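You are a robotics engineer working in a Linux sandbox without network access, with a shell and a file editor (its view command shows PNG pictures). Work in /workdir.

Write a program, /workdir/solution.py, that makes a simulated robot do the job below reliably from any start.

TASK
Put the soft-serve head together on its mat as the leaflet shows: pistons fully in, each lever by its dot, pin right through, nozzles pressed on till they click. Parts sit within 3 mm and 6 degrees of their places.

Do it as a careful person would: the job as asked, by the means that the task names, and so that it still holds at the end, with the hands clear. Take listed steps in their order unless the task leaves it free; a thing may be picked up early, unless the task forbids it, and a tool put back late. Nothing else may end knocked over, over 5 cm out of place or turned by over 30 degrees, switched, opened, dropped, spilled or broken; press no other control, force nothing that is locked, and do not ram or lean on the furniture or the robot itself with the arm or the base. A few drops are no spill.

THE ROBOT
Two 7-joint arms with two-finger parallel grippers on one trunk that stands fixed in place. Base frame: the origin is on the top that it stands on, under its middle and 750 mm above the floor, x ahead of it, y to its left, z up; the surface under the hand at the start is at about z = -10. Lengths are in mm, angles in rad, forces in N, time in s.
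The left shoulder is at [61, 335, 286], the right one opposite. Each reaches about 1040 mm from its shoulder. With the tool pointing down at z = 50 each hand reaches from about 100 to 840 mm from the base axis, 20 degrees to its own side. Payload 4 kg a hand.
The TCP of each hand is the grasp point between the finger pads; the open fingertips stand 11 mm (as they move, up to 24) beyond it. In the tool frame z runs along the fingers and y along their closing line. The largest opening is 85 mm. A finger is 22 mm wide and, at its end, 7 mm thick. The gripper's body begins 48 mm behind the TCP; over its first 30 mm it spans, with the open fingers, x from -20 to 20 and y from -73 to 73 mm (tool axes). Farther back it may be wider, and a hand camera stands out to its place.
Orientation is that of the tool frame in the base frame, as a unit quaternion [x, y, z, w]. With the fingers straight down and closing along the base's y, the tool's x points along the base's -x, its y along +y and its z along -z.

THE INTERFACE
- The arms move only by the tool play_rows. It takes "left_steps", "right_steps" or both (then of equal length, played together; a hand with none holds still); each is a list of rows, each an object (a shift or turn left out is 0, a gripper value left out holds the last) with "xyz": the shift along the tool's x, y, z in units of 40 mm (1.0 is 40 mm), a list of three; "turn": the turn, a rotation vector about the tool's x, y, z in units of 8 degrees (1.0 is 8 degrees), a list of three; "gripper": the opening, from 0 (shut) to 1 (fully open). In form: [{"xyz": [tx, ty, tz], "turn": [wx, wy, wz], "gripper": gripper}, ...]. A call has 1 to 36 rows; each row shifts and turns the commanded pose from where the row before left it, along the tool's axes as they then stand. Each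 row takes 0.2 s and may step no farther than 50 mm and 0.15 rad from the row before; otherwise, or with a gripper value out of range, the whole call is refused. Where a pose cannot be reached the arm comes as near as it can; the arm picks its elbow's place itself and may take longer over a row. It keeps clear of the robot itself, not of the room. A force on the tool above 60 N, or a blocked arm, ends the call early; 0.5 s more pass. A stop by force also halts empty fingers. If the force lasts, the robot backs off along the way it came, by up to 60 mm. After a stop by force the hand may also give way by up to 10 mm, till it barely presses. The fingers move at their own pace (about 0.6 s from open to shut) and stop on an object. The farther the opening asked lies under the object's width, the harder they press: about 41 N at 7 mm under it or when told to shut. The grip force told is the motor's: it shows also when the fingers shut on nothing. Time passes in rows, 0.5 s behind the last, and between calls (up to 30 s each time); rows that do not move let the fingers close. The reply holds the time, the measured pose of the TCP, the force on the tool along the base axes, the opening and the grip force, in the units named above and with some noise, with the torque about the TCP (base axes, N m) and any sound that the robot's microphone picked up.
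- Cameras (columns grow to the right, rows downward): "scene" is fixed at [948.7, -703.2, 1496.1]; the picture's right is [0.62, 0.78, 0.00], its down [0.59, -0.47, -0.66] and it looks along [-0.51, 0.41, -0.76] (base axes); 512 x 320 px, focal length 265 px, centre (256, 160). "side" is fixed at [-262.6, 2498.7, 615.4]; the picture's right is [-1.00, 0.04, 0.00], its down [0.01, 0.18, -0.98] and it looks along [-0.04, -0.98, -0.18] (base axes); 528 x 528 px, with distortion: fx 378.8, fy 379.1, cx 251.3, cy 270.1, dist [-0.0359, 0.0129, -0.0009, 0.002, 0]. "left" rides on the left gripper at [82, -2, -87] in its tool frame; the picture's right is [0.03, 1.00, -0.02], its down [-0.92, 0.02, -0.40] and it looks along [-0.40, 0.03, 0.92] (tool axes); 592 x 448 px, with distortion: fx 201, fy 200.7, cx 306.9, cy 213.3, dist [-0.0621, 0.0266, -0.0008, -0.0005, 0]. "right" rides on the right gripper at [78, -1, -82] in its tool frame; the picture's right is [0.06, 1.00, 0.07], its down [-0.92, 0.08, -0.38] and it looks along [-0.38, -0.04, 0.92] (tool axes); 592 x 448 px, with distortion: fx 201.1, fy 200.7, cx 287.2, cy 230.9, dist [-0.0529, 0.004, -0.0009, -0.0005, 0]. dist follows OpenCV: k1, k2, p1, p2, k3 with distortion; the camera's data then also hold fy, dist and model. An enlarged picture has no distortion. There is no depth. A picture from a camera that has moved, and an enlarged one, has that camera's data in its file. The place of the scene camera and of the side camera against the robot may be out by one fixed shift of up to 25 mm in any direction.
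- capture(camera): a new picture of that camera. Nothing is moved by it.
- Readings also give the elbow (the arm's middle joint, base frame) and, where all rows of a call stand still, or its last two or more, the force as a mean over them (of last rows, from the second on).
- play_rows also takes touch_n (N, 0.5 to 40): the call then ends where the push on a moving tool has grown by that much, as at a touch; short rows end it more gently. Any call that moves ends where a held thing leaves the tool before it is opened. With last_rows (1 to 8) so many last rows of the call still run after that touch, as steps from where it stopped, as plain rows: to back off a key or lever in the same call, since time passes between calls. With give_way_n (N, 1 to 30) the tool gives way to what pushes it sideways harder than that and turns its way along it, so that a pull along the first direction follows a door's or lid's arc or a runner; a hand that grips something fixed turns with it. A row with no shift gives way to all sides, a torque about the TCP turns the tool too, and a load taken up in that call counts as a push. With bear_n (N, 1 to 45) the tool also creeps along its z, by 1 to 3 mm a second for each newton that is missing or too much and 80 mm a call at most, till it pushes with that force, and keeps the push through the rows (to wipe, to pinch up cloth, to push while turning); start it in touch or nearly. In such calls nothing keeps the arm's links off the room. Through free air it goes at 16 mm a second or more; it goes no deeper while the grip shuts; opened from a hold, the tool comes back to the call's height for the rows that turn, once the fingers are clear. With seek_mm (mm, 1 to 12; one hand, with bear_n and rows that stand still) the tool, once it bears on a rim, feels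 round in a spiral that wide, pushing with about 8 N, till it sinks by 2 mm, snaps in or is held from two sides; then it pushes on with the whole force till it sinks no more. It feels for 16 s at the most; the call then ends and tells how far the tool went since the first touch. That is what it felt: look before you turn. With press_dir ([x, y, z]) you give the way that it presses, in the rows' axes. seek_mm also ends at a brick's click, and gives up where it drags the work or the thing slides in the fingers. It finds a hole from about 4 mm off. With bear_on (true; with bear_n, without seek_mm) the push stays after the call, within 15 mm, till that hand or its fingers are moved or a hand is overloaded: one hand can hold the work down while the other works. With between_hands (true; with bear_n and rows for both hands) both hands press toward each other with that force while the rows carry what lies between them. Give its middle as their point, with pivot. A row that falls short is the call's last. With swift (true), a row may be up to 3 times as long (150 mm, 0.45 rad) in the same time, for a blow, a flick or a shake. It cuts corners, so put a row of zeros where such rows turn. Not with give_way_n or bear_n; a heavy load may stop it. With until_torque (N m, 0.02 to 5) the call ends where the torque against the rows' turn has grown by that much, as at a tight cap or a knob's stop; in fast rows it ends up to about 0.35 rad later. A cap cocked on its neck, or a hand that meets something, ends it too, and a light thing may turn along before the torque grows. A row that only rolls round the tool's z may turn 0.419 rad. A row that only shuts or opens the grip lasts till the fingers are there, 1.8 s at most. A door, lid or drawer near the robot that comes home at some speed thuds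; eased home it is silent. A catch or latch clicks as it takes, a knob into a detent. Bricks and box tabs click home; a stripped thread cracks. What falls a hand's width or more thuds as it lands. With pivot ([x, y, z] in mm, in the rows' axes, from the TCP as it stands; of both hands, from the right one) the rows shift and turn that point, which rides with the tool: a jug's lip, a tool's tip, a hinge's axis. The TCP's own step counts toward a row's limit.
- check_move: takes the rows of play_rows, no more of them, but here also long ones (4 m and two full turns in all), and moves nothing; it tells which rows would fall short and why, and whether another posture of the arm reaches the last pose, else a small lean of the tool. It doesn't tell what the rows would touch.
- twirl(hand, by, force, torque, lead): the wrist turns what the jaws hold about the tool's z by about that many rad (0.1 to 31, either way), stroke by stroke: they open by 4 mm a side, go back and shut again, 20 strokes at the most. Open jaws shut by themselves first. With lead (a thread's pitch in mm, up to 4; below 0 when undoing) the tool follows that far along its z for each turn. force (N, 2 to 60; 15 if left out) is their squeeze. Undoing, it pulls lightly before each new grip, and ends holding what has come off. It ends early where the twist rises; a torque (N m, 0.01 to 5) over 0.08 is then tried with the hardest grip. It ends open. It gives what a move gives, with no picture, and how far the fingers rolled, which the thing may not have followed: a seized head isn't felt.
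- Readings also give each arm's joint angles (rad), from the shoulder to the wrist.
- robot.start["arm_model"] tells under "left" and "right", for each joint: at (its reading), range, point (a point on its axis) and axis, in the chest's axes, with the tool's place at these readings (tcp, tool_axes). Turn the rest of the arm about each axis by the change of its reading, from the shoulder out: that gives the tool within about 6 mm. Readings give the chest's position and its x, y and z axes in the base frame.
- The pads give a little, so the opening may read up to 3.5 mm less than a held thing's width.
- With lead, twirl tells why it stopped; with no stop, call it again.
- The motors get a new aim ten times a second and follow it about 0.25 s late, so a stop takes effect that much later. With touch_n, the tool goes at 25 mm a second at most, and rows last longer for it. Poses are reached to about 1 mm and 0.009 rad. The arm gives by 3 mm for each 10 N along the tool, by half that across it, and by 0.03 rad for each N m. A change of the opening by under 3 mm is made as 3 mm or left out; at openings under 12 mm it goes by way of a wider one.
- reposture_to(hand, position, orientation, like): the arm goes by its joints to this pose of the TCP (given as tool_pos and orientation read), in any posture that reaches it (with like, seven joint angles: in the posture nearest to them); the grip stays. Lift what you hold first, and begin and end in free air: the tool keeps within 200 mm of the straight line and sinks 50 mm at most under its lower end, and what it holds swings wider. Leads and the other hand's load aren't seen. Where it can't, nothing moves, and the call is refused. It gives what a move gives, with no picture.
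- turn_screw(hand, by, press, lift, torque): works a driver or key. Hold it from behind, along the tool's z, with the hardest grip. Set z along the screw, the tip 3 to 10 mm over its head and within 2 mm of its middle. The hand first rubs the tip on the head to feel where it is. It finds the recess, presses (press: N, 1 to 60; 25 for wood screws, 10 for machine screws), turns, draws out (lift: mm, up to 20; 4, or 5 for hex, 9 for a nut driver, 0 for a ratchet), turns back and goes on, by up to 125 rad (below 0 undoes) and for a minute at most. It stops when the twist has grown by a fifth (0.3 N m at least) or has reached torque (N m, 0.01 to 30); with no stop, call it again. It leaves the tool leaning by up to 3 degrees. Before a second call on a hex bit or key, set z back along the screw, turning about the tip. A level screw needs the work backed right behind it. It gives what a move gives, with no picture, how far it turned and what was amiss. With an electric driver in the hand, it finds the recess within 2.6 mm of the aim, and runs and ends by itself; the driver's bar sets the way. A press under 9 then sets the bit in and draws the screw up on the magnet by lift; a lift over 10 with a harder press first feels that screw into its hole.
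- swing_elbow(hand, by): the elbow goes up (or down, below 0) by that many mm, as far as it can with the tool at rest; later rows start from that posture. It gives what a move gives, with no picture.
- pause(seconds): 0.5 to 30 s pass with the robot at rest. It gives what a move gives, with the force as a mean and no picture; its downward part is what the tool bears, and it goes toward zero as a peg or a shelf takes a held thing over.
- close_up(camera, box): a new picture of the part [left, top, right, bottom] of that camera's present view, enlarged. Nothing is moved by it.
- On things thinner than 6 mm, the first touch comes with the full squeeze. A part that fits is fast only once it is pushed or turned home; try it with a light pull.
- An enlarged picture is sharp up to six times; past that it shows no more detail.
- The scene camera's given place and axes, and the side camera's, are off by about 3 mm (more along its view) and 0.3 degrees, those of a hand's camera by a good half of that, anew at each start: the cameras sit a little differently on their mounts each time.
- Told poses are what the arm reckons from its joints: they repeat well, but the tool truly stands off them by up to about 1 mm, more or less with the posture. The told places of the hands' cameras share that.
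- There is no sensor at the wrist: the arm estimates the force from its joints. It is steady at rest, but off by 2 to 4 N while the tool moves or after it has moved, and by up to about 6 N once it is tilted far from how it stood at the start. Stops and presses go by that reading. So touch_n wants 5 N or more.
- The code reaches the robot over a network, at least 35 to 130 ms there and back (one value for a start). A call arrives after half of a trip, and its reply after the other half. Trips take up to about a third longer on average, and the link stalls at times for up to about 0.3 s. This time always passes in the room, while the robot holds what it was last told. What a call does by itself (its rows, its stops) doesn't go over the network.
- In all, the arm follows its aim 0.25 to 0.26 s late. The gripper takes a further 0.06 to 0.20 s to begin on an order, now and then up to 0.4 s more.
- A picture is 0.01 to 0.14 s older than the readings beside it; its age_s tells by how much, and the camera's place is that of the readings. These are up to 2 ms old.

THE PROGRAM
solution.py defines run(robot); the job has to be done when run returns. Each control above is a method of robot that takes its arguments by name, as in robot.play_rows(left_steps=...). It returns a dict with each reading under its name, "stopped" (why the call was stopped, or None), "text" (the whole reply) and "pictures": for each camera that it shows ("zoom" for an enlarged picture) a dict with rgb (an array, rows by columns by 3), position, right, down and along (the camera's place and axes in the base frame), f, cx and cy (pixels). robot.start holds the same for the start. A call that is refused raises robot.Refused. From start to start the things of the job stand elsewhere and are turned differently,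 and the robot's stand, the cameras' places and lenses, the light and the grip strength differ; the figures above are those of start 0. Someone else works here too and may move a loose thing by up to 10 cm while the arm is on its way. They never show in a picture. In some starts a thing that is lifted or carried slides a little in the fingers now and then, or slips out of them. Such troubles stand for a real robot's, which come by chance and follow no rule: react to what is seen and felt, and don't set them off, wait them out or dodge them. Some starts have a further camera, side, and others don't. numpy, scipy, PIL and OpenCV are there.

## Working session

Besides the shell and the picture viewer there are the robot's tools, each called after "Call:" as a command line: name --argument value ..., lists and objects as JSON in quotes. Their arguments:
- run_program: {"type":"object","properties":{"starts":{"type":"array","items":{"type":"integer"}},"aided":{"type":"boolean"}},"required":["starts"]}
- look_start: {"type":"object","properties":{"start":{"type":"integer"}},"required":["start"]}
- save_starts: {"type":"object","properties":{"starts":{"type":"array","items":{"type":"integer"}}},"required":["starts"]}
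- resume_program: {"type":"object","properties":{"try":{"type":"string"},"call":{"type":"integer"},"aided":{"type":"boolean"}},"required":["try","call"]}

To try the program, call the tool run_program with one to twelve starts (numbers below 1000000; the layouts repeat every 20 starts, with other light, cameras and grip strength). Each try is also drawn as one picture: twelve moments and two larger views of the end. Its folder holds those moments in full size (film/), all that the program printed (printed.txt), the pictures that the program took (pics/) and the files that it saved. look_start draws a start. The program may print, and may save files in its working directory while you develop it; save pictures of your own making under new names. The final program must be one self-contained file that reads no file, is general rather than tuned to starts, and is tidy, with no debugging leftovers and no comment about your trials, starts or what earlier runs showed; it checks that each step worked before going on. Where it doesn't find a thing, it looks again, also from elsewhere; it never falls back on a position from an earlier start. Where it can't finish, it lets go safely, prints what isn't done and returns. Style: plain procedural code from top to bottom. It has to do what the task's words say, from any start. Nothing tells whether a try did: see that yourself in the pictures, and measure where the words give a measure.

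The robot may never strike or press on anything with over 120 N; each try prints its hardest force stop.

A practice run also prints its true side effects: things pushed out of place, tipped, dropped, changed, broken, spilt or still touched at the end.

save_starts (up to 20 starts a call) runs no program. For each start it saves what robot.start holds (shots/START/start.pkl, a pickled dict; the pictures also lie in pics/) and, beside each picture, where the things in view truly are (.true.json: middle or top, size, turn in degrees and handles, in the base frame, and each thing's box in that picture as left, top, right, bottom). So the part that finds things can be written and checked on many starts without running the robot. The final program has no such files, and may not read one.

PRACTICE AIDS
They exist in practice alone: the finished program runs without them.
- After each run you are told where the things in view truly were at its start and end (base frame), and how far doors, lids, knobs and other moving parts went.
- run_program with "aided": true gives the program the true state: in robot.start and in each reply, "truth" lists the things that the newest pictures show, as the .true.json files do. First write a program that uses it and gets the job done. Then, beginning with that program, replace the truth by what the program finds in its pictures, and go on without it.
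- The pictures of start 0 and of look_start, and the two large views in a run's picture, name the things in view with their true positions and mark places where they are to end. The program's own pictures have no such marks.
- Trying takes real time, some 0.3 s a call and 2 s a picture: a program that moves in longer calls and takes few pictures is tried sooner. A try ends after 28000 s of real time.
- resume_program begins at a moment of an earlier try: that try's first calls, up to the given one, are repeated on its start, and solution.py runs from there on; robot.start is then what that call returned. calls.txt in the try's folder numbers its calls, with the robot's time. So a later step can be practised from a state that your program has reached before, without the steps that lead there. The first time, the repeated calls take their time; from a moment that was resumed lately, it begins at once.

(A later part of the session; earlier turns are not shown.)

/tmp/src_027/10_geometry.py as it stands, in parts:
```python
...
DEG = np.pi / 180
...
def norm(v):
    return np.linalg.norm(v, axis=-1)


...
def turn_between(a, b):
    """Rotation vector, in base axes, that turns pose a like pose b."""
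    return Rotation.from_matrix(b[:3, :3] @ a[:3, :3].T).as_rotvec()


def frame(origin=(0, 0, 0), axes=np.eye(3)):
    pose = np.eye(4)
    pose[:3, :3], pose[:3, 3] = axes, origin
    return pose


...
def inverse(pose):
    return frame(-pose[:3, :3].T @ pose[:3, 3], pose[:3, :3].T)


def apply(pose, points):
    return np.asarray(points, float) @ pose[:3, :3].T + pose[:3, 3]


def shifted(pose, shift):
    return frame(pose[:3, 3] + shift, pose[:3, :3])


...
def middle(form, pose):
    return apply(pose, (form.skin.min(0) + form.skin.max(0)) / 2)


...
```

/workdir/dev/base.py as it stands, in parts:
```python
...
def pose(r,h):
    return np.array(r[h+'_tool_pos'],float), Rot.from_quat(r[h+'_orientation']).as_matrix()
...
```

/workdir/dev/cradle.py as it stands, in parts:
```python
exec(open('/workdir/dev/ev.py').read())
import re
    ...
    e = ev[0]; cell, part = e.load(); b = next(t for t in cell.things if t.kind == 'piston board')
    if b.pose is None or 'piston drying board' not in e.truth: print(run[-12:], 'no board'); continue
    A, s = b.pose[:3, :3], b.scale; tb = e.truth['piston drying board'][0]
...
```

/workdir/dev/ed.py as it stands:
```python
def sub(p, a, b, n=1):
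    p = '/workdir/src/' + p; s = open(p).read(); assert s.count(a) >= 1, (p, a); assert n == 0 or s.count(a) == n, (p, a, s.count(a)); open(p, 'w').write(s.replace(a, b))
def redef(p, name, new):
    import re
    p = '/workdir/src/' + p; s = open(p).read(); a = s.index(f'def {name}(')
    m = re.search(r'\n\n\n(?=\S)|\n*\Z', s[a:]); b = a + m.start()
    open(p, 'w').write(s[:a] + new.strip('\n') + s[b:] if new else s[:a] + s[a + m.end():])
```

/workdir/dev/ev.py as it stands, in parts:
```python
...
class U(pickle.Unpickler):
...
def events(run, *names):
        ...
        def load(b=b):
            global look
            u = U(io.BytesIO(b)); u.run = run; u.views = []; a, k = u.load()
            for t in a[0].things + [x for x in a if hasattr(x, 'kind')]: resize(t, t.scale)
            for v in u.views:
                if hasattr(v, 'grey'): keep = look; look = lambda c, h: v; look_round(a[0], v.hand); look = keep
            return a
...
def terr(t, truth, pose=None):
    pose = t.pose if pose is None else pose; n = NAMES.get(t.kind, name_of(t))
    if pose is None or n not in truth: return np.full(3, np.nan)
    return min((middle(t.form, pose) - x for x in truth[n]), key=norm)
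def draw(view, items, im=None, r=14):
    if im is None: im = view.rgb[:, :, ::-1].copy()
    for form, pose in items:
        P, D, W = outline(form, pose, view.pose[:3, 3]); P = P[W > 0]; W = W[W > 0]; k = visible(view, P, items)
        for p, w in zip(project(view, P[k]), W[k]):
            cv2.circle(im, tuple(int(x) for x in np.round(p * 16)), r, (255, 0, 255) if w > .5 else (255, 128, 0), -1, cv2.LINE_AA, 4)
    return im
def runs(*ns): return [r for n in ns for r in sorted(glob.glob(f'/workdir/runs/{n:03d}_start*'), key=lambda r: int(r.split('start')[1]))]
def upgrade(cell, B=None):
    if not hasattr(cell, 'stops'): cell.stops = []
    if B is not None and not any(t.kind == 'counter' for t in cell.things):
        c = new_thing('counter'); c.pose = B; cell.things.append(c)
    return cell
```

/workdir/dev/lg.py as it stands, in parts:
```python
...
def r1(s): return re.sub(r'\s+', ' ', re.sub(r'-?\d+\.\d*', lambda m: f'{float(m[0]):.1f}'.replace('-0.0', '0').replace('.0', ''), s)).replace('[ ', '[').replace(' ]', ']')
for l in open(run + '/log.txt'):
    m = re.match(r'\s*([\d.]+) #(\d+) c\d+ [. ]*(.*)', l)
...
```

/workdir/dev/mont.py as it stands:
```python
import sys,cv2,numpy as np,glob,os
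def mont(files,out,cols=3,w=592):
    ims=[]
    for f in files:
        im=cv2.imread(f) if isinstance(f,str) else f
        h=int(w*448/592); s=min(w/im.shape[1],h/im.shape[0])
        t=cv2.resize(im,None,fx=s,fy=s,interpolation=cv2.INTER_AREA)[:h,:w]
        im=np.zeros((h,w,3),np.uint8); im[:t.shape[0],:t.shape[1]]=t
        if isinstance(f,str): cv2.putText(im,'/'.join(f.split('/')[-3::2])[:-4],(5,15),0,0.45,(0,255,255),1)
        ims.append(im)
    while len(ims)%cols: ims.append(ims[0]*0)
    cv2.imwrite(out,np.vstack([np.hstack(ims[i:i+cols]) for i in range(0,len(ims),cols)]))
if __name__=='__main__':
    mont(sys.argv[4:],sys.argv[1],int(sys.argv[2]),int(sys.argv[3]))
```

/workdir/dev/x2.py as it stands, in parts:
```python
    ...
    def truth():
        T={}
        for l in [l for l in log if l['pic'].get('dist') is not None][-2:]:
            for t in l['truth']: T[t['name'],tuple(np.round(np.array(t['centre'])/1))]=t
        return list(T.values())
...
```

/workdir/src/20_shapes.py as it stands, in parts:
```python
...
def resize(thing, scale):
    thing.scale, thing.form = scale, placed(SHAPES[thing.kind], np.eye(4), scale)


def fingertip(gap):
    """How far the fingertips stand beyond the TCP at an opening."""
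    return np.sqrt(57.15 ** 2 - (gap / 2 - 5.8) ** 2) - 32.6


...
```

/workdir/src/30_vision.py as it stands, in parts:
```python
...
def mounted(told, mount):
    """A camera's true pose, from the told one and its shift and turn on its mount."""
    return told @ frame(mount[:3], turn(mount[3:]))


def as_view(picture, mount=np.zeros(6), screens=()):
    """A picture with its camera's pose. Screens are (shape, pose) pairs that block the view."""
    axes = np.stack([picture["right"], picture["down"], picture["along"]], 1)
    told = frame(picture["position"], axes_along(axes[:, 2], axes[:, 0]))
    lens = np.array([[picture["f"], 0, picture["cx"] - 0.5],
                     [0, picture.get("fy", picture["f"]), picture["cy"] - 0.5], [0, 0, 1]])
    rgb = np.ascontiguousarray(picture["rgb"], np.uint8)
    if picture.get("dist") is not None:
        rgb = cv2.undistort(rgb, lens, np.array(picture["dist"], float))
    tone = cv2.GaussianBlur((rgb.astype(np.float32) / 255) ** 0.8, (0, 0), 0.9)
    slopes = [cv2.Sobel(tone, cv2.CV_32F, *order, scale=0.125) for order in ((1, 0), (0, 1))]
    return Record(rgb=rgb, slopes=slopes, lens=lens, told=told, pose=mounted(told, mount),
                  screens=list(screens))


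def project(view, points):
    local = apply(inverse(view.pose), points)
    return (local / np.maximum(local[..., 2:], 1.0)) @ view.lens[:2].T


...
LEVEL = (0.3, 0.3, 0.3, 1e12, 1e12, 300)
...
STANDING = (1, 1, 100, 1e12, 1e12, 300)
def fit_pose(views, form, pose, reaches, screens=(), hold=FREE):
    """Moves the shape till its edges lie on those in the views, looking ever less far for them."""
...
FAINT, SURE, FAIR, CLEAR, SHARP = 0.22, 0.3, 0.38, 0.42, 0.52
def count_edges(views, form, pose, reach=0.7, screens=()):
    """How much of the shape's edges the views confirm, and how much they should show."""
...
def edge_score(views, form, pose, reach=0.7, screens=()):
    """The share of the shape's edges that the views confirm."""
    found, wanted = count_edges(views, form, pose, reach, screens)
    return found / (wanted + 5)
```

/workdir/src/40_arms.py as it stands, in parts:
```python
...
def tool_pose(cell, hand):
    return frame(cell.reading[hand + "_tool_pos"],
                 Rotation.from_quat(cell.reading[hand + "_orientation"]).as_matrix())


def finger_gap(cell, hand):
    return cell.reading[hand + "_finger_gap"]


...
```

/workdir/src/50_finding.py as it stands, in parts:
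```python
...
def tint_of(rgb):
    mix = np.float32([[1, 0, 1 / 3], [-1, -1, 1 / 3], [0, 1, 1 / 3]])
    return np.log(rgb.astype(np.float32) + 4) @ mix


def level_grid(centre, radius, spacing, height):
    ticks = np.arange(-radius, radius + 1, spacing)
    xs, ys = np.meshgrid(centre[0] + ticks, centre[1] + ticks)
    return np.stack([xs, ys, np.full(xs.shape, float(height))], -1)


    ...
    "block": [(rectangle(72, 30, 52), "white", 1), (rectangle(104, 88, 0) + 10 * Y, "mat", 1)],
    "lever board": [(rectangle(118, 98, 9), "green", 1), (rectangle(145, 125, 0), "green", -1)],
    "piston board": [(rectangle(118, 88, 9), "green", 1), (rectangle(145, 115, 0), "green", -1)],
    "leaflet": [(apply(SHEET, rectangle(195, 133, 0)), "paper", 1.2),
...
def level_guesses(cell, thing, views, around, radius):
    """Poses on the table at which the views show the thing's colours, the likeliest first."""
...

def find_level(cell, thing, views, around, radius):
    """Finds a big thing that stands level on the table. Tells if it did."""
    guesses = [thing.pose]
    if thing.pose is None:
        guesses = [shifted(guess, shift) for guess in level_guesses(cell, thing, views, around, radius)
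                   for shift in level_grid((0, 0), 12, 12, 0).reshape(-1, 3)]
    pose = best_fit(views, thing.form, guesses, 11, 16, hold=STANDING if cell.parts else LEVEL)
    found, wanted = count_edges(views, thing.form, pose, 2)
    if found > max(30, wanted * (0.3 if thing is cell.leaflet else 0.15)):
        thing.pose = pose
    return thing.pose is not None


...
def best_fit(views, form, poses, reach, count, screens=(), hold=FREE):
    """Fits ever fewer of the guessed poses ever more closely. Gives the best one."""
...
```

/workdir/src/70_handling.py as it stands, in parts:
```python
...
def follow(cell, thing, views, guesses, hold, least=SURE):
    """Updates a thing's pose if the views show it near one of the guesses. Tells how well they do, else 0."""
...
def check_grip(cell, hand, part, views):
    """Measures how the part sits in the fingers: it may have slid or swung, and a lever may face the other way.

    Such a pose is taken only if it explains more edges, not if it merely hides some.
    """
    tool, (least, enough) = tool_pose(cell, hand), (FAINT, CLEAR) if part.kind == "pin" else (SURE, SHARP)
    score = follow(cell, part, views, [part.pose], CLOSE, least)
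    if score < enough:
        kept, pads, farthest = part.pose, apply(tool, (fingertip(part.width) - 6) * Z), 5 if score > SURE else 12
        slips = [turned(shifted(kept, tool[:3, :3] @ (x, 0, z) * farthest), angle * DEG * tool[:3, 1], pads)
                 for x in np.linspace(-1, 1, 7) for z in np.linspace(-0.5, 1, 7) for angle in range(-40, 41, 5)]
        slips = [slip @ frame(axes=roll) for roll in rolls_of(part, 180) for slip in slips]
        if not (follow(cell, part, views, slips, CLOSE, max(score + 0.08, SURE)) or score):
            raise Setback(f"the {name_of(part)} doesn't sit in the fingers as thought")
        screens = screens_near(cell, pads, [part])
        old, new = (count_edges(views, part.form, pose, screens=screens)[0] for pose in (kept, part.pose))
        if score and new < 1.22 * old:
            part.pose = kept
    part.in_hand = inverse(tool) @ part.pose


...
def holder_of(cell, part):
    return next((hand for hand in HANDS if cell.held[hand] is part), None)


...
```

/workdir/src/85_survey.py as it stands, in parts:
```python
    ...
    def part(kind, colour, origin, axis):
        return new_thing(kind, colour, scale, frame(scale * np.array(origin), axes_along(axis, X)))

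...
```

```bash
cd /workdir && cat > /tmp/t.py <<'E'
exec(open('/workdir/dev/ev.py').read())
ims=[]
for r in ['034_start221','033_start201']:
  es=[e for e in events(r,'find_level')]
  for e in es:
    cell,thing,views,around,radius=e.load()
    if thing.kind!='piston board': continue
    find_level(cell,thing,views,around,radius)
    tb=e.truth['piston drying board'][0]
    print(r,e.n,len(views),(middle(thing.form,thing.pose)-tb)@thing.pose[:3,:3],count_edges(views,thing.form,thing.pose,2),edge_score(views,thing.form,thing.pose,2),thing.scale)
    good=fit_pose(views,thing.form,shifted(thing.pose,(tb-middle(thing.form,thing.pose))*[1,1,0]),(2,1.5,1),hold=STANDING)
    print('   good',(middle(thing.form,good)-tb)@thing.pose[:3,:3],count_edges(views,thing.form,good,2),edge_score(views,thing.form,good,2))
  for v in []: pass
  cell,thing,views,around,radius=[a for a in (e.load() for e in es) if a[1].kind=='piston board'][-1]
  for v in views:
    im=draw(v,[(thing.form,thing.pose)],r=6); c=project(v,thing.pose[:3,3]).astype(int)
    im=cv2.getRectSubPix(im,(240,240),tuple(map(float,c))); ims.append(cv2.resize(im,None,fx=3,fy=3,interpolation=cv2.INTER_CUBIC))
cv2.imwrite('v/a.jpg',np.hstack(ims[:2]))
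E
python /tmp/t.py; sed -n 60,146p src/30_vision.py; sed -n 265,272p src/50_finding.py
```

```text
034_start221 24 1 [ 0.89 -7.06  1.28] [209.42 728.2 ] 0.28562017085661423 0.9305287380169596
   good [0.73 1.5  1.23] [198.06 728.2 ] 0.27012729533622876
034_start221 32 2 [ 0.64 -7.01  0.89] [ 382.61 1421.8 ] 0.26815962348829486 0.9305287380169596
   good [0.54 0.35 0.78] [ 395.98 1421.8 ] 0.27752666642906954
033_start201 24 1 [0.95 1.34 2.1 ] [224.3 728.2] 0.3059209174874341 0.9281779123957319
   good [0.91 1.31 2.05] [224.82 728.2 ] 0.30662678476605515
033_start201 32 2 [0.94 0.48 1.58] [ 447.24 1406.  ] 0.3169688193221427 0.9281779123957319
   good [0.91 0.45 1.45] [ 451.37 1406.  ] 0.31989093562635657
033_start201 40 3 [1.69 0.82 0.87] [ 679.88 2101.6 ] 0.3227383839825361 0.9281779123957319
   good [1.51 0.75 0.73] [ 686.48 2101.6 ] 0.32587138215350087
    """Looks for the picture's edges within reach of those that the shape would show.

    Gives each edge point with the direction in which it was searched, how far off the
    picture's edge lies, how clear that is, and the size of a pixel there.
    """
    eye = view.pose[:3, 3]
    points, directions, weights = outline(form, pose, eye)
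    index = np.flatnonzero(weights > 0)
    index = index[visible(view, points[index], [(form, pose), *screens])]
    if len(index) < 4:
        return None
    points, directions, weights = points[index], directions[index], weights[index]
    sideways = unit(np.cross(directions, points - eye))
    pixels = project(view, points)
    tangent = unit(project(view, points + 0.1 * directions) - pixels)
    normal = tangent[:, ::-1] * [-1, 1]
    pixel_size = 0.1 / dot(project(view, points + 0.1 * sideways) - pixels, normal)
    span = max(2.0, reach / np.median(np.abs(pixel_size)))
    steps = np.arange(-int(span) - 2, int(span) + 3)
    track = pixels[:, None] + steps[:, None] * normal[:, None]
    along_u, along_v = (sample(slope, track) for slope in view.slopes)
    across = norm(along_u * normal[:, None, :1] + along_v * normal[:, None, 1:])
    askew = norm(along_u * tangent[:, None, :1] + along_v * tangent[:, None, 1:])
    before, here, after = across[:, :-2], across[:, 1:-1], across[:, 2:]
    strength = np.maximum(here - 2 * askew[:, 1:-1] - 0.003, 0) * (here >= before) * (here > after)
    best = (np.sqrt(strength) * np.exp(-0.7 * (steps[1:-1] / span) ** 2)).argmax(1)
    at = np.arange(len(points)), best
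    fine = (after[at] - before[at]) / np.maximum(4 * here[at] - 2 * (before[at] + after[at]), 1e-6)
    return Record(index=index, points=points, sideways=sideways, weights=weights,
                  off=(steps[1:-1][best] + np.clip(fine, -0.5, 0.5)) * pixel_size,
                  clarity=strength[at] / (strength[at] + 0.012), pixel=np.abs(pixel_size))


def best_step(matches, slopes, reach, stiffness, rest=0.0):
    """Robust least squares: the change of the unknowns that brings the matched edges together."""
    step = np.zeros(len(stiffness))
    for _ in range(4):
        left, right = np.diag(stiffness), np.multiply(stiffness, rest)
        for m, slope in zip(matches, slopes):
            misses = (m.off - slope @ step) / np.maximum(0.25 * reach, 0.6 * m.pixel)
            weighted = slope.T * m.weights * m.clarity / (0.04 + m.pixel ** 2) / (1 + misses ** 2)
            left, right = left + weighted @ slope, right + weighted @ m.off
        step = np.linalg.solve(left, right)
    return step


# How firmly a fit is held to its first guess, in shift along and in turn about the shape's own axes.
FREE = (0.3, 0.3, 0.3, 300, 300, 300)
LEVEL = (0.3, 0.3, 0.3, 1e12, 1e12, 300)
CLOSE = (10, 10, 10, 8e3, 8e3, 8e3)
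SHIFT_ONLY = (30, 30, 30, 1e12, 1e12, 1e12)
GUIDED = (300, 300, 10, 1e12, 1e12, 1e12)
STANDING = (1, 1, 100, 1e12, 1e12, 300)


def fit_pose(views, form, pose, reaches, screens=(), hold=FREE):
    """Moves the shape till its edges lie on those in the views, looking ever less far for them."""
    total, axes = np.zeros(6), pose[:3, :3]
    for reach in reaches:
        matches = [m for view in views if (m := match_edges(view, form, pose, reach, screens))]
        centre = middle(form, pose)
        slopes = [np.c_[m.sideways @ axes, np.cross(m.points - centre, m.sideways) @ axes] for m in matches]
        step = best_step(matches, slopes, reach, hold, -total)
        pose, total = shifted(turned(pose, axes @ step[3:], centre), axes @ step[:3]), total + step
    return pose


# Scores of ever better sightings. SURE is what it takes to count a part as seen.
FAINT, SURE, FAIR, CLEAR, SHARP = 0.22, 0.3, 0.38, 0.42, 0.52


def count_edges(views, form, pose, reach=0.7, screens=()):
    """How much of the shape's edges the views confirm, and how much they should show."""
    counts = np.zeros(2)
    for view in views:
        if m := match_edges(view, form, pose, reach, screens):
            near = np.exp(-0.5 * (m.off / np.maximum(0.7 * reach, m.pixel)) ** 2)
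            counts += (m.weights * m.clarity * near).sum(), m.weights.sum()
    return counts


def edge_score(views, form, pose, reach=0.7, screens=()):
    """The share of the shape's edges that the views confirm."""
    found, wanted = count_edges(views, form, pose, reach, screens)
    return found / (wanted + 5)


def best_fit(views, form, poses, reach, count, screens=(), hold=FREE):
    """Fits ever fewer of the guessed poses ever more closely. Gives the best one."""
    for keep, shares in ((count, (1, 0.8)), (count // 3 + 1, (0.6, 0.45)), (count // 8 + 1, (0.3, 0.2))):
        poses = sorted(poses, key=lambda pose: -edge_score(views, form, pose, reach * shares[0]))
        poses = [fit_pose(views, form, pose, reach * np.array(shares), screens * (keep < 9), hold)
                 for pose in poses[:keep]]
    return max(poses, key=lambda pose: edge_score(views, form, pose, 0.18 * reach))
```

View /workdir/v/a.jpg

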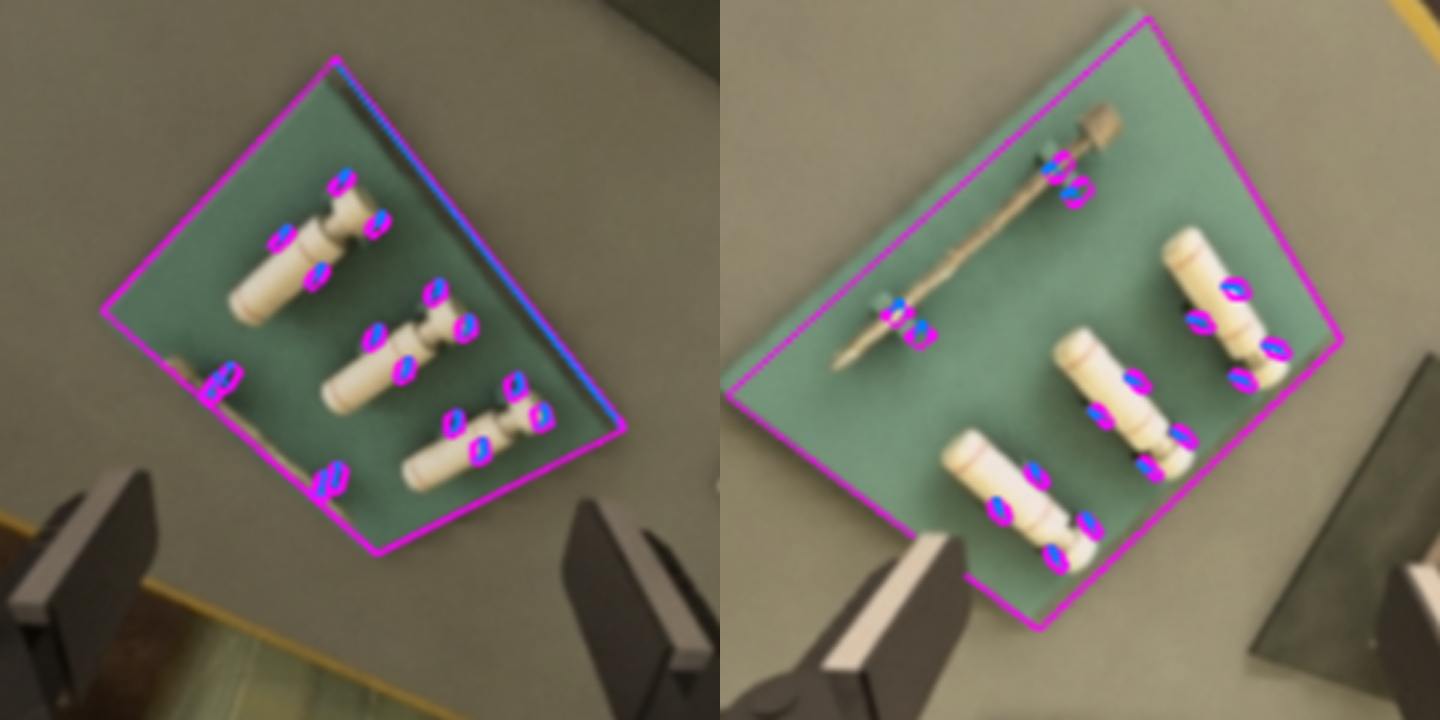

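```bash
cd /workdir && sed -n 20,55p src/50_finding.py; cat > /tmp/t.py <<'E'
exec(open('/workdir/dev/ev.py').read())
for r in runs(28,32,33,34):
    e=events(r,'best_pick')
    if not e: continue
    e=e[0]; cell,part=e.load(); o=[]
    for k in ('piston','lever'):
        bd=[t for t in cell.things if t.kind==k+' board'][0]; tb=e.truth.get(k+' drying board')
        o.append(np.round((middle(bd.form,bd.pose)-tb[0])@bd.pose[:3,:3],1) if tb is not None and bd.pose is not None else np.full(3,99))
    if np.abs(o).max()>2.5: print(r[-12:],*o)
E
python /tmp/t.py
```

```text
def tint_of(rgb):
    mix = np.float32([[1, 0, 1 / 3], [-1, -1, 1 / 3], [0, 1, 1 / 3]])
    return np.log(rgb.astype(np.float32) + 4) @ mix


def level_grid(centre, radius, spacing, height):
    ticks = np.arange(-radius, radius + 1, spacing)
    xs, ys = np.meshgrid(centre[0] + ticks, centre[1] + ticks)
    return np.stack([xs, ys, np.full(xs.shape, float(height))], -1)


def look_round(cell, hand):
    """A whole view, with the table top's tint and a mask of where the hands don't block it."""
    view = look(cell, hand)
    rows, columns = view.rgb.shape[:2]
    pixels = np.stack(np.meshgrid(np.arange(4, columns, 8), np.arange(4, rows, 8)), -1)
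    free = np.zeros(pixels.shape[:2], np.uint8)
    free.flat[visible(view, view.pose[:3, 3] + 900 * ray(view, pixels).reshape(-1, 3), [])] = 1
    free = cv2.resize(free, (columns, rows)) * (view.rgb.max(2) > 0)
    view.free = cv2.erode(free, np.ones((5, 5))).astype(np.float32)
    spots = project(view, level_grid((600, 0), 560, 28, cell.table)[:, 10:-10])
    tints = tint_of(sample(view.rgb, spots))[sample(view.free, spots) > 0.9]
    usual = np.float32([0.08, -0.07, 4.95])
    crowd = np.exp(-0.5 * norm((tints[:, None] - tints) / (0.04, 0.04, 0.2)) ** 2).sum(1)
    crowd *= np.exp(-0.5 * norm((tints - usual) / (0.15, 0.15, 0.4)) ** 2)
    view.grey = tints[crowd.argmax()] if len(tints) else usual
    return view


def likeness(view, rgb, colour):
    centre, spread = np.float32(TINTS[colour])
    tint = np.minimum(tint_of(rgb) - view.grey, np.float32([np.inf, np.inf, BRIGHTEST]))
    return np.exp(-0.5 * norm((tint - centre) / spread) ** 2)


# ---------------------------------------------------------------- finding the big things
033_start163 [-1.3 -7.  -0.4] [-0.4 -0.5 -1.1]
034_start221 [ 0.6 -7.   0.9] [-0.9 -0.4  0.2]
```

```bash
cd /workdir && cat > /tmp/t.py <<'E'
exec(open('/workdir/dev/ev.py').read())
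def hue_view(view):
    tone = cv2.GaussianBlur(tint_of(view.rgb) * np.float32([1, 0.5, 0.0]), (0, 0), 0.9)
    return Record(**{**vars(view), 'slopes': [cv2.Sobel(tone, cv2.CV_32F, *order, scale=0.125) for order in ((1, 0), (0, 1))]})
res=collections.defaultdict(list)
for r in runs(28,32,33,34)[int(sys.argv[1])::2]:
    es=[(e,e.load()) for e in events(r,'find_level')]
    for k in ('piston','lever'):
        m=[(e,a) for e,a in es if a[1].kind==k+' board']
        if not m: continue
        e,(cell,thing,views,around,radius)=m[-1]; tb=e.truth[k+' drying board'][0]
        if thing.pose is None: continue
        g=[shifted(thing.pose,s) for s in level_grid((0,0),12,12,0).reshape(-1,3)]
        g2=[thing.pose@frame(s) for s in level_grid((0,0),8,8,0).reshape(-1,3)]
        hv=[hue_view(v) for v in views]
        P={'a':best_fit(views,thing.form,[thing.pose],11,16,hold=STANDING),'b':best_fit(views,thing.form,g2,6,9,hold=STANDING),'c':best_fit(hv,thing.form,[thing.pose],11,16,hold=STANDING)}
        P['d']=fit_pose(views,thing.form,P['c'],(3,2),hold=STANDING)
        for n,p in P.items():
            err=(middle(thing.form,p)-tb)@p[:3,:3]; res[k,n].append(err)
            if np.abs(err).max()>2.5: print(r[-12:],k,n,err)
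for k,v in res.items(): print(k,np.mean(v,0),np.std(v,0),np.abs(v).max(0))
E
(python /tmp/t.py 0 > /tmp/o0 &  python /tmp/t.py 1 > /tmp/o1; wait); cat /tmp/o0 /tmp/o1
```

```text
033_start163 piston a [-1.29 -7.01 -0.39]
034_start221 piston a [ 0.64 -7.01  0.89]
('piston', 'a') [ 0.08 -0.17 -0.69] [0.83 2.18 0.91] [1.9  7.01 2.45]
('piston', 'b') [ 0.11  0.48 -0.59] [0.8  0.72 0.9 ] [1.93 1.48 2.24]
('piston', 'c') [-0.37  0.09 -0.58] [0.82 0.49 0.89] [2.48 1.02 2.33]
('piston', 'd') [ 0.1   0.42 -0.69] [0.79 0.63 0.89] [1.98 1.2  2.46]
('lever', 'a') [ 0.07 -0.24 -0.61] [0.8  0.71 0.57] [1.89 1.41 1.45]
('lever', 'b') [ 0.08 -0.21 -0.61] [0.8  0.71 0.58] [1.87 1.41 1.5 ]
('lever', 'c') [-0.28 -0.13 -0.65] [0.81 0.71 0.65] [1.84 1.71 1.88]
('lever', 'd') [ 0.07 -0.23 -0.69] [0.8  0.71 0.63] [1.86 1.43 1.79]
('piston', 'a') [ 0.32  0.52 -0.42] [0.61 0.74 0.89] [1.69 2.48 2.41]
('piston', 'b') [ 0.33  0.44 -0.33] [0.59 0.91 0.87] [1.69 2.48 2.2 ]
('piston', 'c') [-0.18  0.27 -0.41] [0.55 0.61 0.86] [1.4  1.85 2.29]
('piston', 'd') [ 0.35  0.5  -0.51] [0.54 0.7  0.86] [1.64 2.39 2.42]
('lever', 'a') [ 0.27  0.05 -0.27] [0.8  0.63 0.79] [1.64 1.44 2.16]
('lever', 'b') [ 0.27  0.07 -0.25] [0.8  0.63 0.81] [1.62 1.45 2.15]
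('lever', 'c') [-0.21  0.1  -0.33] [0.85 0.62 0.85] [2.33 1.69 2.45]
('lever', 'd') [ 0.26  0.05 -0.37] [0.8  0.63 0.83] [1.62 1.45 2.43]
```

```bash
cd /workdir && cat > /tmp/e.py <<'E'
exec(open('/workdir/dev/ed.py').read())
sub('30_vision.py','''def as_view(picture''','''def slopes_of(tone):
    tone = cv2.GaussianBlur(tone, (0, 0), 0.9)
    return [cv2.Sobel(tone, cv2.CV_32F, *order, scale=0.125) for order in ((1, 0), (0, 1))]


def as_view(picture''')
sub('30_vision.py','''    tone = cv2.GaussianBlur((rgb.astype(np.float32) / 255) ** 0.8, (0, 0), 0.9)
    slopes = [cv2.Sobel(tone, cv2.CV_32F, *order, scale=0.125) for order in ((1, 0), (0, 1))]
    return Record(rgb=rgb, slopes=slopes, lens=lens, told=told, pose=mounted(told, mount),
                  screens=list(screens))
''','''    return Record(rgb=rgb, slopes=slopes_of((rgb.astype(np.float32) / 255) ** 0.8), lens=lens,
                  told=told, pose=mounted(told, mount), screens=list(screens))
''')
redef('50_finding.py','find_level','''
def without_shadows(view):
    """The view with only those edges at which the hue changes."""
    return Record(**{**vars(view), "slopes": slopes_of(tint_of(view.rgb) * np.float32([1, 0.5, 0]))})


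def find_level(cell, thing, views, around, radius):
    """Finds a big thing that stands level on the table. Tells if it did."""
    guesses = level_guesses(cell, thing, views, around, radius) if thing.pose is None else [thing.pose]
    guesses = [shifted(guess, shift) for guess in guesses for shift in level_grid((0, 0), 12, 12, 0).reshape(-1, 3)]
    fitted = [without_shadows(view) for view in views] if "board" in thing.kind else views
    pose = best_fit(fitted, thing.form, guesses, 11, 16, hold=STANDING if cell.parts else LEVEL)
    found, wanted = count_edges(views, thing.form, pose, 2)
    if found > max(30, wanted * (0.3 if thing is cell.leaflet else 0.15)):
        thing.pose = pose
    return thing.pose is not None
''')
E
python /tmp/e.py; cat > /tmp/t.py <<'E'
exec(open('/workdir/dev/ev.py').read())
res=collections.defaultdict(list)
for r in runs(27,28,32,33,34)[int(sys.argv[1])::2]:
    es=[(e,e.load()) for e in events(r,'find_level')]
    ref=events(r,'best_pick')[0].load()[0]
    for k in ('piston board','lever board','block','leaflet'):
        m=[(e,a) for e,a in es if a[1].kind==k]; pose=None; old=[t for t in ref.things if t.kind==k][0].pose
        if len(m)<2 and 'board' not in k: continue
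        for i,(e,(cell,thing,views,around,radius)) in enumerate(m):
            thing.pose=pose; t=time.process_time(); find_level(cell,thing,views,around,radius); pose=thing.pose; res['t'].append([time.process_time()-t])
        if pose is None: print(r,k,None); continue
        tb=e.truth[k.replace(' ',' drying ')][0] if 'board' in k else middle(thing.form,old)
        err=np.r_[(middle(thing.form,pose)-tb)@pose[:3,:3],turn_between(pose,old)[2]/DEG]; res[k].append(err)
        if np.abs(err).max()>2.5: print(r[-12:],k,err,len(m))
for k,v in res.items(): print(k,np.mean(v,0),np.std(v,0),np.abs(v).max(0))
E
(python /tmp/t.py 0 > /tmp/o0 &  python /tmp/t.py 1 > /tmp/o1; wait); cat /tmp/o0 /tmp/o1
```

```text
028_start177 leaflet [-368.29   56.77    9.75 -162.53] 2
032_start183 block [1.03 2.39 4.4  0.14] 11
t [1.74] [1.49] [9.48]
piston board [-0.32  0.13 -0.56 -0.03] [0.77 0.62 0.86 0.11] [2.48 1.71 2.37 0.26]
lever board [-0.3  -0.15 -0.61  0.01] [0.77 0.65 0.68 0.12] [1.84 1.71 1.99 0.3 ]
leaflet [-368.29   56.77    9.75 -162.53] [0. 0. 0. 0.] [368.29  56.77   9.75 162.53]
block [1.03 2.39 4.4  0.14] [0. 0. 0. 0.] [1.03 2.39 4.4  0.14]
028_start173 lever board [ 0.82 -0.06 -2.55  0.04] 2
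032_start182 block [24.88 -6.83  0.02  3.61] 12
032_start192 block [20.51 -5.53  1.56  3.58] 12
t [1.49] [1.11] [4.32]
piston board [-0.29  0.27 -0.36 -0.08] [0.61 0.57 0.93 0.13] [1.4  1.86 2.35 0.47]
lever board [-0.17  0.09 -0.26 -0.04] [0.81 0.61 0.91 0.1 ] [2.34 1.69 2.55 0.25]
block [22.69 -6.18  0.79  3.59] [2.18 0.65 0.77 0.02] [24.88  6.83  1.56  3.61]
```

```bash
cd /workdir && cat > /tmp/t.py <<'E'
exec(open('/workdir/dev/ev.py').read())
r='028_start177'
for e in events(r,'find_level'):
    cell,thing,views,around,radius=e.load()
    if thing.kind=='leaflet':
        thing.pose=None; print(find_level(cell,thing,views,around,radius), None if thing.pose is None else middle(thing.form,thing.pose), e.truth['soft-serve head leaflet'])
c=events(r,'best_pick')[0].load()[0]; print(middle(c.leaflet.form,c.leaflet.pose))
E
python /tmp/t.py; python dev/lg.py 034_start220 58 215 'glide' | cut -c1-170
```

```text
True [345.91 100.65 127.32] [array([346., 101., 130.])]
True [347.62 100.4  134.99] [array([346., 101., 130.])]
[692.32 -41.27 125.33]
104 #58 recognise pink lever 53% [48, 58] <[649.6 -82.8 14.7] z[-0.2 -1 -0.1] x[1 -0.2 0]> err[0 -0.8 2.4]
104 #58 fit_part piston 
104 #58 pick_up piston 
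104 #58 best_pick piston -> {hand=left tool=<[20.6 0 99.8] z[-1 0 -0.3] x[0.3 0 -1]> width=21.2 opening=37.2}
141 #61 f piston 0.70 g9 err[0.9 0.7 0.3] 
146 #65 close_on left piston -> True
146 #65 grab left 20.9
147 #67 f piston 0.62 g1 moved [-0.2 -0.1 -0.1] 0.6deg err[0.3 -0.3 0] 
147 #67 insert  left piston 
162 #70 f block 0.63 g1 moved [-0.6 0.2 -0.2] 0.2deg err[-1.1 0.1 0.2] 
162 #70 f piston 0.59 g1 moved [0 0 0] 0.5deg err[-0.4 -0.3 0.6] 
162 #70 brace  right piston [
166 #73 f block 0.77 g1 moved [-0.1 -0.1 1.1] 0.3deg err[-1.2 0 1.5] 
169 #75 enter  [left] piston 
169 #76 f block 0.64 g1 moved [0.1 0.1 -0.2] 0.3deg err[-1.1 0.1 0.2] 
169 #76 f piston 0.60 g1 moved [-0.1 0 -0.1] 0.1deg err[-0.3 -0.2 0.6] 
170 #78 f block 0.62 g1 moved [0 0 -0.2] 0deg err[-1.1 0.2 0.1] 
170 #78 f piston 0.59 g1 moved [-0.3 0.1 -0.2] 0.4deg err[-0.6 0.3 0.6] seat[-0.6 0.2 68] tilt[-0.1 -0.1]
173 #81 f block 0.62 g1 moved [0.5 -1.1 -0.4] 1.3deg err[-0.6 0 0] 
177 #84 f block 0.65 g1 moved [-0.4 0.3 -0.3] 0.4deg err[-0.9 0.4 0] 
177 #84 f piston 0.62 g1 moved [0 -0.2 0.6] 0.6deg err[-0.9 0.3 0.7] seat[-0.1 -0.7 41.5] tilt[-0.6 0.6]
177 #84 feed  left piston 
181 #86 f block 0.76 g1 moved [0.1 0.1 -0.6] 0deg err[-0.8 0.4 -0.2] 
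181 #86 press  
184 #89 press -> False
184 #89 let_go left 32.9 
188 #94 f block 0.75 g1 moved [-0.2 0.2 -0.6] 0.1deg err[-0.9 0.6 -0.2] 
188 #94 f piston 0.46 g1 moved [-0.9 1.3 0] 0deg err[-0.5 0.3 0.3] seat[0 0 1.5] tilt[0 0]
188 #94 f piston 0.49 g8 err[-0.5 0.4 0.3] seat[0 0 1.6] tilt[0 0]
188 #94 f piston NO 0.23 g25 err[-0.5 0.4 0.3] seat[0 0 1.6] tilt[0 0]
188 #94 press_home piston 
192 #96 brace  right piston [
205 #100 f block 0.75 g1 moved [2.1 -1.1 -0.1] 0.3deg err[1.1 -0.5 0.2] 
208 #103 f block 0.77 g1 moved [-2.1 0.7 -0.4] 0.3deg err[-0.9 0.1 0] 
211 #105 press  
214 #109 press -> False
218 #113 look_over [piston] 
229 #119 f block 0.62 g1 moved [0.8 0 -0.1] 0.7deg err[-0.1 -0.8 0.2] 
229 #119 f piston 0.54 g1 moved [-0.1 0.3 0] 0deg err[-0.8 0.3 0.7] seat[0.1 0 0.4] tilt[0 0]
229 #119 f piston NO 0.54 g8 err[-0.8 0.3 0.7] seat[0.1 0 0.4] tilt[0 0]
229 #119 f piston NO 0.18 g34 err[-0.8 0.3 0.7] seat[0.1 0 0.4] tilt[0 0]
229 #119 fit_part piston 
229 #119 pick_up piston 
229 #119 best_pick piston -> {hand=left tool=<[13.3 -7.7 94.2] z[-0.9 0.5 0] x[0 0 -1]> width=21.2 opening=30.2}
238 #122 f piston 0.73 g9 err[0.5 0.6 0.3] 
243 #126 close_on left piston -> True
243 #126 grab left 20.3
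244 #128 f piston 0.69 g1 moved [-0.4 0.1 -0.6] 0.3deg err[0.2 0.2 0.2] 
244 #128 insert  left piston 
255 #131 f block 0.63 g1 moved [-0.3 0.5 -0.2] 0deg err[-0.4 -0.3 0.2] 
255 #131 f piston 0.64 g1 moved [-0.1 0.2 0.6] 0.4deg err[-0.7 0.2 0.3] 
255 #131 brace  right piston [
259 #134 f block 0.75 g1 moved [1.8 -0.8 0.4] 0.4deg err[1.4 -1.1 0.7] 
262 #136 enter  [left] piston 
262 #137 f block 0.64 g1 moved [-1.8 0.7 -0.4] 0.4deg err[-0.4 -0.5 0] 
262 #137 f piston 0.64 g1 moved [0 -0.1 -0.2] 0.1deg err[-0.7 0.1 0.7] 
263 #139 f block 0.61 g1 moved [-0.1 0.1 -0.3] 0deg err[-0.4 -0.3 0] 
263 #139 f piston 0.62 g1 moved [0 0.1 0] 0.2deg err[-0.8 0.2 1] seat[-0.1 -0.8 67.3] tilt[-0.1 0.4]
266 #142 f block 0.58 g1 moved [-0.1 0.1 -0.2] 0deg err[-0.5 -0.2 0.1] 
270 #145 f block 0.73 g1 moved [0 -0.3 -0.1] 0.2deg err[-0.5 -0.5 0.3] 
270 #145 f piston 0.63 g1 moved [-0.1 -0.3 0.8] 0.2deg err[0.1 -0.4 1.5] seat[-0.4 -0.7 41.2] tilt[0.1 0]
270 #145 feed  left piston 
273 #147 f block 0.71 g1 moved [0.2 0.2 -0.2] 0deg err[-0.3 0.6 0.1] 
273 #147 press  
275 #149 press -> False
275 #149 let_go left 32.3 
280 #154 f block 0.74 g1 moved [-0.1 0 -0.2] 0deg err[-0.4 0.6 0.1] 
280 #154 f piston 0.58 g1 moved [0.1 0 0] 0deg err[-0.3 0.5 0.6] seat[0 0 0] tilt[0 0]
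280 #154 f piston NO 0.58 g8 err[-0.3 0.5 0.6] seat[0 0 0] tilt[0 0]
280 #154 f piston NO 0.18 g34 err[-0.3 0.5 0.6] seat[0 0 0] tilt[0 0]
280 #154 fit_part piston 
280 #154 pick_up piston 
280 #154 best_pick piston -> {hand=left tool=<[14.8 4 86.5] z[-1 -0.3 0] x[0 0 -1]> width=21.2 opening=37.2}
285 #158 f piston 0.76 g9 err[-0.2 0.1 0.6] 
290 #162 close_on left piston -> True
290 #162 grab left 20.9
291 #164 f piston 0.68 g1 moved [-0.2 0.3 -0.1] 0.3deg err[-0.3 0.1 0.3] 
291 #164 insert  left piston 
295 #167 f block 0.62 g1 moved [-0.5 -0.6 -0.2] 0deg err[-0.9 0 0.2] 
295 #167 f piston NO 0.13 g1 moved [0 0 0] 0deg err[18.2 -22.7 31.1] 
295 #167 f piston NO 0.18 g833 err[18.2 -22.7 31.1] 
295 #167 withdraw 
298 #168 fit_part piston 
298 #169 f piston NO 0.13 g1 moved [0 0 0] 0deg err[17.2 -22.5 30.4] 
298 #169 f piston NO 0.25 g833 err[17.2 -22.5 30.4] 
298 #169 withdraw 
298 #169 lay_down left piston 
310 #173 stand_aside right -> True
311 #174 stand_aside right -> True
313 #175 stand_aside left -> True
313 #175 withdraw 
313 #175 fit_part piston 
313 #176 f piston NO 0.15 g1 moved [0 0 0] 0deg err[19.3 29.8 21.5] 
313 #176 f piston NO 0.26 g833 err[19.3 29.8 21.5] 
313 #176 withdraw 
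313 #176 fit_part piston 
313 #177 f piston NO 0.15 g1 moved [0 0 0] 0deg err[19.3 29.8 21.5] 
313 #177 f piston NO 0.28 g833 err[19.3 29.8 21.5] 
313 #177 withdraw 
313 #177 lay_down left piston 
327 #182 let_go left 32.9 
330 #184 LOSE the piston was laid down
330 #184 fit_part piston 
330 #184 find_again piston 
334 #185 stand_aside left -> True
335 #186 stand_aside right -> True
335 #186 search  [piston] [ 552.7  -227
343 #193 recognise piston 60% [190, 193] <[541.3 -198.8 -7.4] z[0 0 1] x[1 0.1 0]> err[0.4 -0.7 2.8]
343 #193 pick_up piston 
343 #193 best_pick piston -> {hand=left tool=<[0 10.9 97.4] z[0 -0.7 -0.7] x[0 0.7 -0.7]> width=21.2 opening=37.2}
351 #196 f piston 0.70 g9 err[0.2 -0.2 0.9] 
356 #200 close_on left piston -> True
356 #200 grab left 20.9
358 #202 f piston 0.62 g1 moved [-0.5 0.1 -0.3] 0.3deg err[0.2 -0.2 0.3] 
358 #202 insert  left piston 
358 #203 REFUSED reposture_to it found no way there; nothing moved (array([0.6, 0.8, 0, 1.5, -1.2, 0.7, -1.3]), array([-0.5, 0.4, 0 , 2.3, 
374 #207 f block 0.57 g1 moved [0.1 0.3 -0.4] 0.1deg err[-0.8 0.3 -0.1] 
374 #207 f piston 0.61 g1 moved [-0.1 0 0.7] 0.2deg err[-1.1 -0.2 -0.3] 
374 #207 brace  right piston [
383 #210 f block 0.74 g1 moved [2 -1 0.5] 0.3deg err[1.2 -0.7 0.9] 
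386 #212 enter  [left] piston 
386 #213 f block 0.60 g1 moved [-2.1 1 -0.3] 0.3deg err[-0.9 0.3 0] 
386 #213 f piston 0.62 g1 moved [0 0 0.1] 0.2deg err[-1.1 0 0.2] 
388 #215 f block 0.59 g1 moved [-0.2 0.4 -0.4] 0deg err[-1.1 0.7 0] 
388 #215 f piston 0.59 g1 moved [-0.3 0.5 -0.2] 0.2deg err[-1.1 0.5 -0.1] seat[-0.2 0.8 67.4] tilt[0.2 -0.3]
```

```bash
cd /workdir && cat > /tmp/e.py <<'E'
exec(open('/workdir/dev/ed.py').read())
sub('70_handling.py','''        kept, pads, farthest = part.pose, apply(tool, (fingertip(part.width) - 6) * Z), 5 if score > SURE else 12
''','''        kept, pads = part.pose, apply(tool, (fingertip(part.width) - 6) * Z)
        farthest, widest = 5 if score > SURE else 12, 40 if score else 100
''')
sub('70_handling.py','''for angle in range(-40, 41, 5)]''','''for angle in range(-widest, widest + 1, 5)]''')
E
python /tmp/e.py; cat > /tmp/t.py <<'E'
exec(open('/workdir/dev/ev.py').read())
import re
for r in runs(27,28,32,33,34):
    ns=[int(m[1]) for l in open(r+'/log.txt') if (m:=re.match(r'\s*[\d.]+ #(\d+) .*follow .* False .*\] (833|1666)',l))]
    if not ns: continue
    es=events(r,'follow')
    for n in ns:
        a=[(e,e.load()) for e in es if e.n==n]; a=[(e,x) for e,x in a if x[1].kind!='block' and len(x[3])==1]
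        if not a: continue
        e,(cell,part,views,g,hold,least)=a[0]; upgrade(cell)
        p0=part.pose
        if follow(cell,part,views,g,hold,least): continue
        hand=holder_of(cell,part); t=time.process_time(); e0=terr(part,e.truth)
        try: check_grip(cell,hand,part,views); ok=True
        except Setback: ok=False
        print(r[-12:],n,part.kind,ok,e0,terr(part,e.truth),round(norm(turn_between(p0,part.pose))/DEG),round(edge_score(views,part.form,part.pose),2),round(time.process_time()-t,1),flush=True)
E
python /tmp/t.py; python dev/lg.py 034_start212 60 175 'glide' | grep -v "f block" | cut -c1-170 | head -50
```

```text
033_start192 426 lever False [ -0.61 -26.91  23.89] [ -0.61 -26.91  23.89] 0 0.13 8.4
033_start192 427 lever False [ -0.61 -26.91  24.89] [ -0.61 -26.91  24.89] 0 0.13 8.2
034_start220 167 piston True [ 18.17 -22.69  31.15] [ 3.74 -3.47 50.86] 45 0.56 2.8
034_start220 169 piston True [ 17.23 -22.5   30.37] [ 0.75 -0.19 53.8 ] 85 0.57 3.0
034_start220 176 piston True [19.3  29.82 21.48] [-0.04 19.32 50.17] 85 0.58 2.9
034_start220 177 piston True [19.3  29.82 21.48] [-0.08 19.07 50.35] 85 0.58 2.9
125 #60 recognise stopper 52% [48, 60] <[706.7 -403.9 5.2] z[0 0 1] x[0 1 0]> err[-0.2 0.2 0.1]
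125 #61 recognise brown lever 46% [50, 61] <[479.6 -426.3 14.7] z[-1 -0.1 -0.2] x[0.2 0 -1]> err[0.9 -0.2 -0.2]
125 #62 recognise yellow lever 50% [51, 62] <[668.6 -459.6 13.8] z[-0.1 -1 0] x[-0.1 0 -1]> err[-0.2 0.2 0]
125 #63 recognise pink lever 49% [53, 63] <[582 -439.4 13.9] z[-1 -0.1 0] x[0 0.1 -1]> err[0.7 -0.5 0.3]
125 #63 fit_part piston 
125 #63 pick_up piston 
125 #63 best_pick piston -> {hand=left tool=<[14.8 4 92.5] z[-1 -0.3 0] x[0 0 -1]> width=22.6 opening=38.6}
159 #66 f piston 0.79 g9 err[-0.6 0 0.8] 
164 #70 close_on left piston -> True
164 #70 grab left 22
165 #72 f piston 0.74 g1 moved [0 0.3 -0.5] 0.9deg err[0 0 -0.1] 
165 #72 insert  left piston 
168 #75 f piston 0.70 g1 moved [0.2 0 0.6] 0.2deg err[-0.1 -0.4 0.5] seat[0.6 -25 77.8] tilt[0 -0.1]
168 #75 brace  right piston [
179 #81 enter  [left] piston 
179 #82 f piston 0.71 g1 moved [0 0 -0.1] 0.1deg err[-0.1 -0.4 0.5] 
180 #84 f piston 0.70 g1 moved [-0.2 0 0.4] 0.3deg err[-0.1 -0.7 0.7] seat[-0.2 0 71.7] tilt[0.2 -0.2]
184 #87 f piston 0.61 g1 moved [0.1 -0.4 -0.1] 0.2deg err[-0.2 -0.5 0.3] seat[-0.5 0.1 45.8] tilt[0.1 0]
184 #87 feed  left piston 
188 #89 press  
190 #92 press -> False
190 #92 let_go left 34 
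194 #97 f piston 0.57 g1 moved [-0.1 -0.5 0] 0deg err[-0.5 -1 0.6] seat[-0.1 0 -0.5] tilt[0 0]
194 #97 f piston NO 0.55 g8 err[-0.5 -1 0.6] seat[-0.1 0 -0.5] tilt[0 0]
194 #97 f piston NO 0.18 g37 err[-0.5 -1 0.6] seat[-0.1 0 -0.5] tilt[0 0]
194 #97 fit_part piston 
194 #97 pick_up piston 
194 #97 best_pick piston -> {hand=left tool=<[15.3 0 92.5] z[-1 0 0] x[0 0 -1]> width=22.6 opening=38.6}
198 #100 f piston 0.79 g9 err[-0.3 -0.1 0.4] 
202 #104 close_on left piston -> True
202 #104 grab left 22.4
204 #106 f piston 0.71 g1 moved [0.6 0 -0.3] 1.2deg err[-0.9 -0.5 -0.3] 
204 #106 insert  left piston 
206 #109 f piston NO 0.22 g1 moved [0 0 0] 0deg err[-0.9 -4.2 25.5] 
206 #109 f piston 0.70 g833 err[-0.8 -0.8 -0.5] seat[4.5 17 88.9] tilt[-0.2 -29.8]
206 #109 withdraw 
209 #110 fit_part piston 
209 #111 f piston 0.75 g1 moved [0.1 -0.2 0.5] 0.3deg err[-0.3 -0.1 0.2] seat[-0.6 -24.1 90.9] tilt[0.4 -30.6]
209 #111 insert  left piston 
215 #114 f piston 0.70 g1 moved [-0.1 0.2 0.3] 0.4deg err[-0.2 -0.6 0.4] seat[-0.2 -24.1 77.6] tilt[0 -0.4]
215 #114 brace  right piston [
220 #119 enter  [left] piston 
220 #120 f piston 0.72 g1 moved [-0.2 0 0] 0.1deg err[0.1 -0.3 -0.2] seat[0.2 -24.8 78] tilt[0 -0.5]
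222 #122 f piston 0.70 g1 moved [0.2 0.1 -0.2] 0.2deg err[-0.8 -0.1 0.4] seat[0.5 0.4 72.3] tilt[-0.1 -0.1]
225 #125 f piston 0.67 g1 moved [-0.2 -0.1 0.2] 0.2deg err[-1.1 -0.6 0.1] seat[0.2 -0.6 45.7] tilt[0 0]
225 #125 feed  left piston 
230 #127 press  
232 #130 press -> False
232 #130 let_go left 34.4 
236 #135 f piston 0.60 g1 moved [-0.1 0.8 0] 0deg err[-0.5 -0.4 0.3] seat[-0.1 0 0.8] tilt[0 0]
```

```bash
cd /workdir && cat > /tmp/t.py <<'E'
exec(open('/workdir/dev/ev.py').read())
ims=[]
for r,n in (('034_start220',167),('034_start220',169),('034_start220',176),('033_start192',426)):
        es=events(r,'follow')
        a=[(e,e.load()) for e in es if e.n==n]; a=[(e,x) for e,x in a if x[1].kind!='block' and len(x[3])==1]
        e,(cell,part,views,g,hold,least)=a[0]; upgrade(cell)
        p0=part.pose; hand=holder_of(cell,part); T=tool_pose(cell,hand)
        print(T[:3],finger_gap(cell,hand),'old',apply(inverse(T),middle(part.form,p0)),'true',apply(inverse(T),middle(part.form,p0)-terr(part,e.truth)))
        im0=draw(views[0],[(part.form,p0)])
        try: check_grip(cell,hand,part,views); ok=True
        except Setback: ok=False
        print('  new',apply(inverse(T),middle(part.form,part.pose)),count_edges(views,part.form,part.pose))
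        ims.append(np.vstack([im0,draw(views[0],[(part.form,part.pose)])]))
cv2.imwrite('v/a.jpg',cv2.resize(np.hstack(ims),None,fx=.7,fy=.7))
E
python /tmp/t.py
```

```text
[[  0.58  -0.82   0.02 473.5 ]
 [ -0.82  -0.58  -0.03 275.5 ]
 [  0.03   0.    -1.    87.  ]] 20.9 old [41.67 -0.44 15.27] true [11.61  1.31 45.42]
  new [18.33  0.27 -5.24] [ 60.44 102.  ]
[[  0.58  -0.81  -0.   467.7 ]
 [ -0.81  -0.58  -0.   278.2 ]
 [  0.     0.    -1.   110.6 ]] 20.3 old [41.67 -0.44 15.27] true [13.32  0.48 45.61]
  new [13.95  0.07 -8.19] [48.6 80.6]
[[  0.71   0.71   0.   520.1 ]
 [  0.67  -0.66  -0.34 520.  ]
 [ -0.24   0.24  -0.94 219.9 ]] 20.3 old [41.67 -0.44 15.27] true [13.31  0.53 45.57]
  new [14.15 -0.19 -8.19] [50.06 81.6 ]
[[   0.07    0.99   -0.08  667.2 ]
 [   1.     -0.07   -0.   -501.5 ]
 [  -0.01   -0.08   -1.     82.1 ]] 16.7 old [11.16  6.99 18.61] true [38.29  7.72 42.25]
  new [11.16  6.99 18.61] [ 28.98 218.2 ]
```

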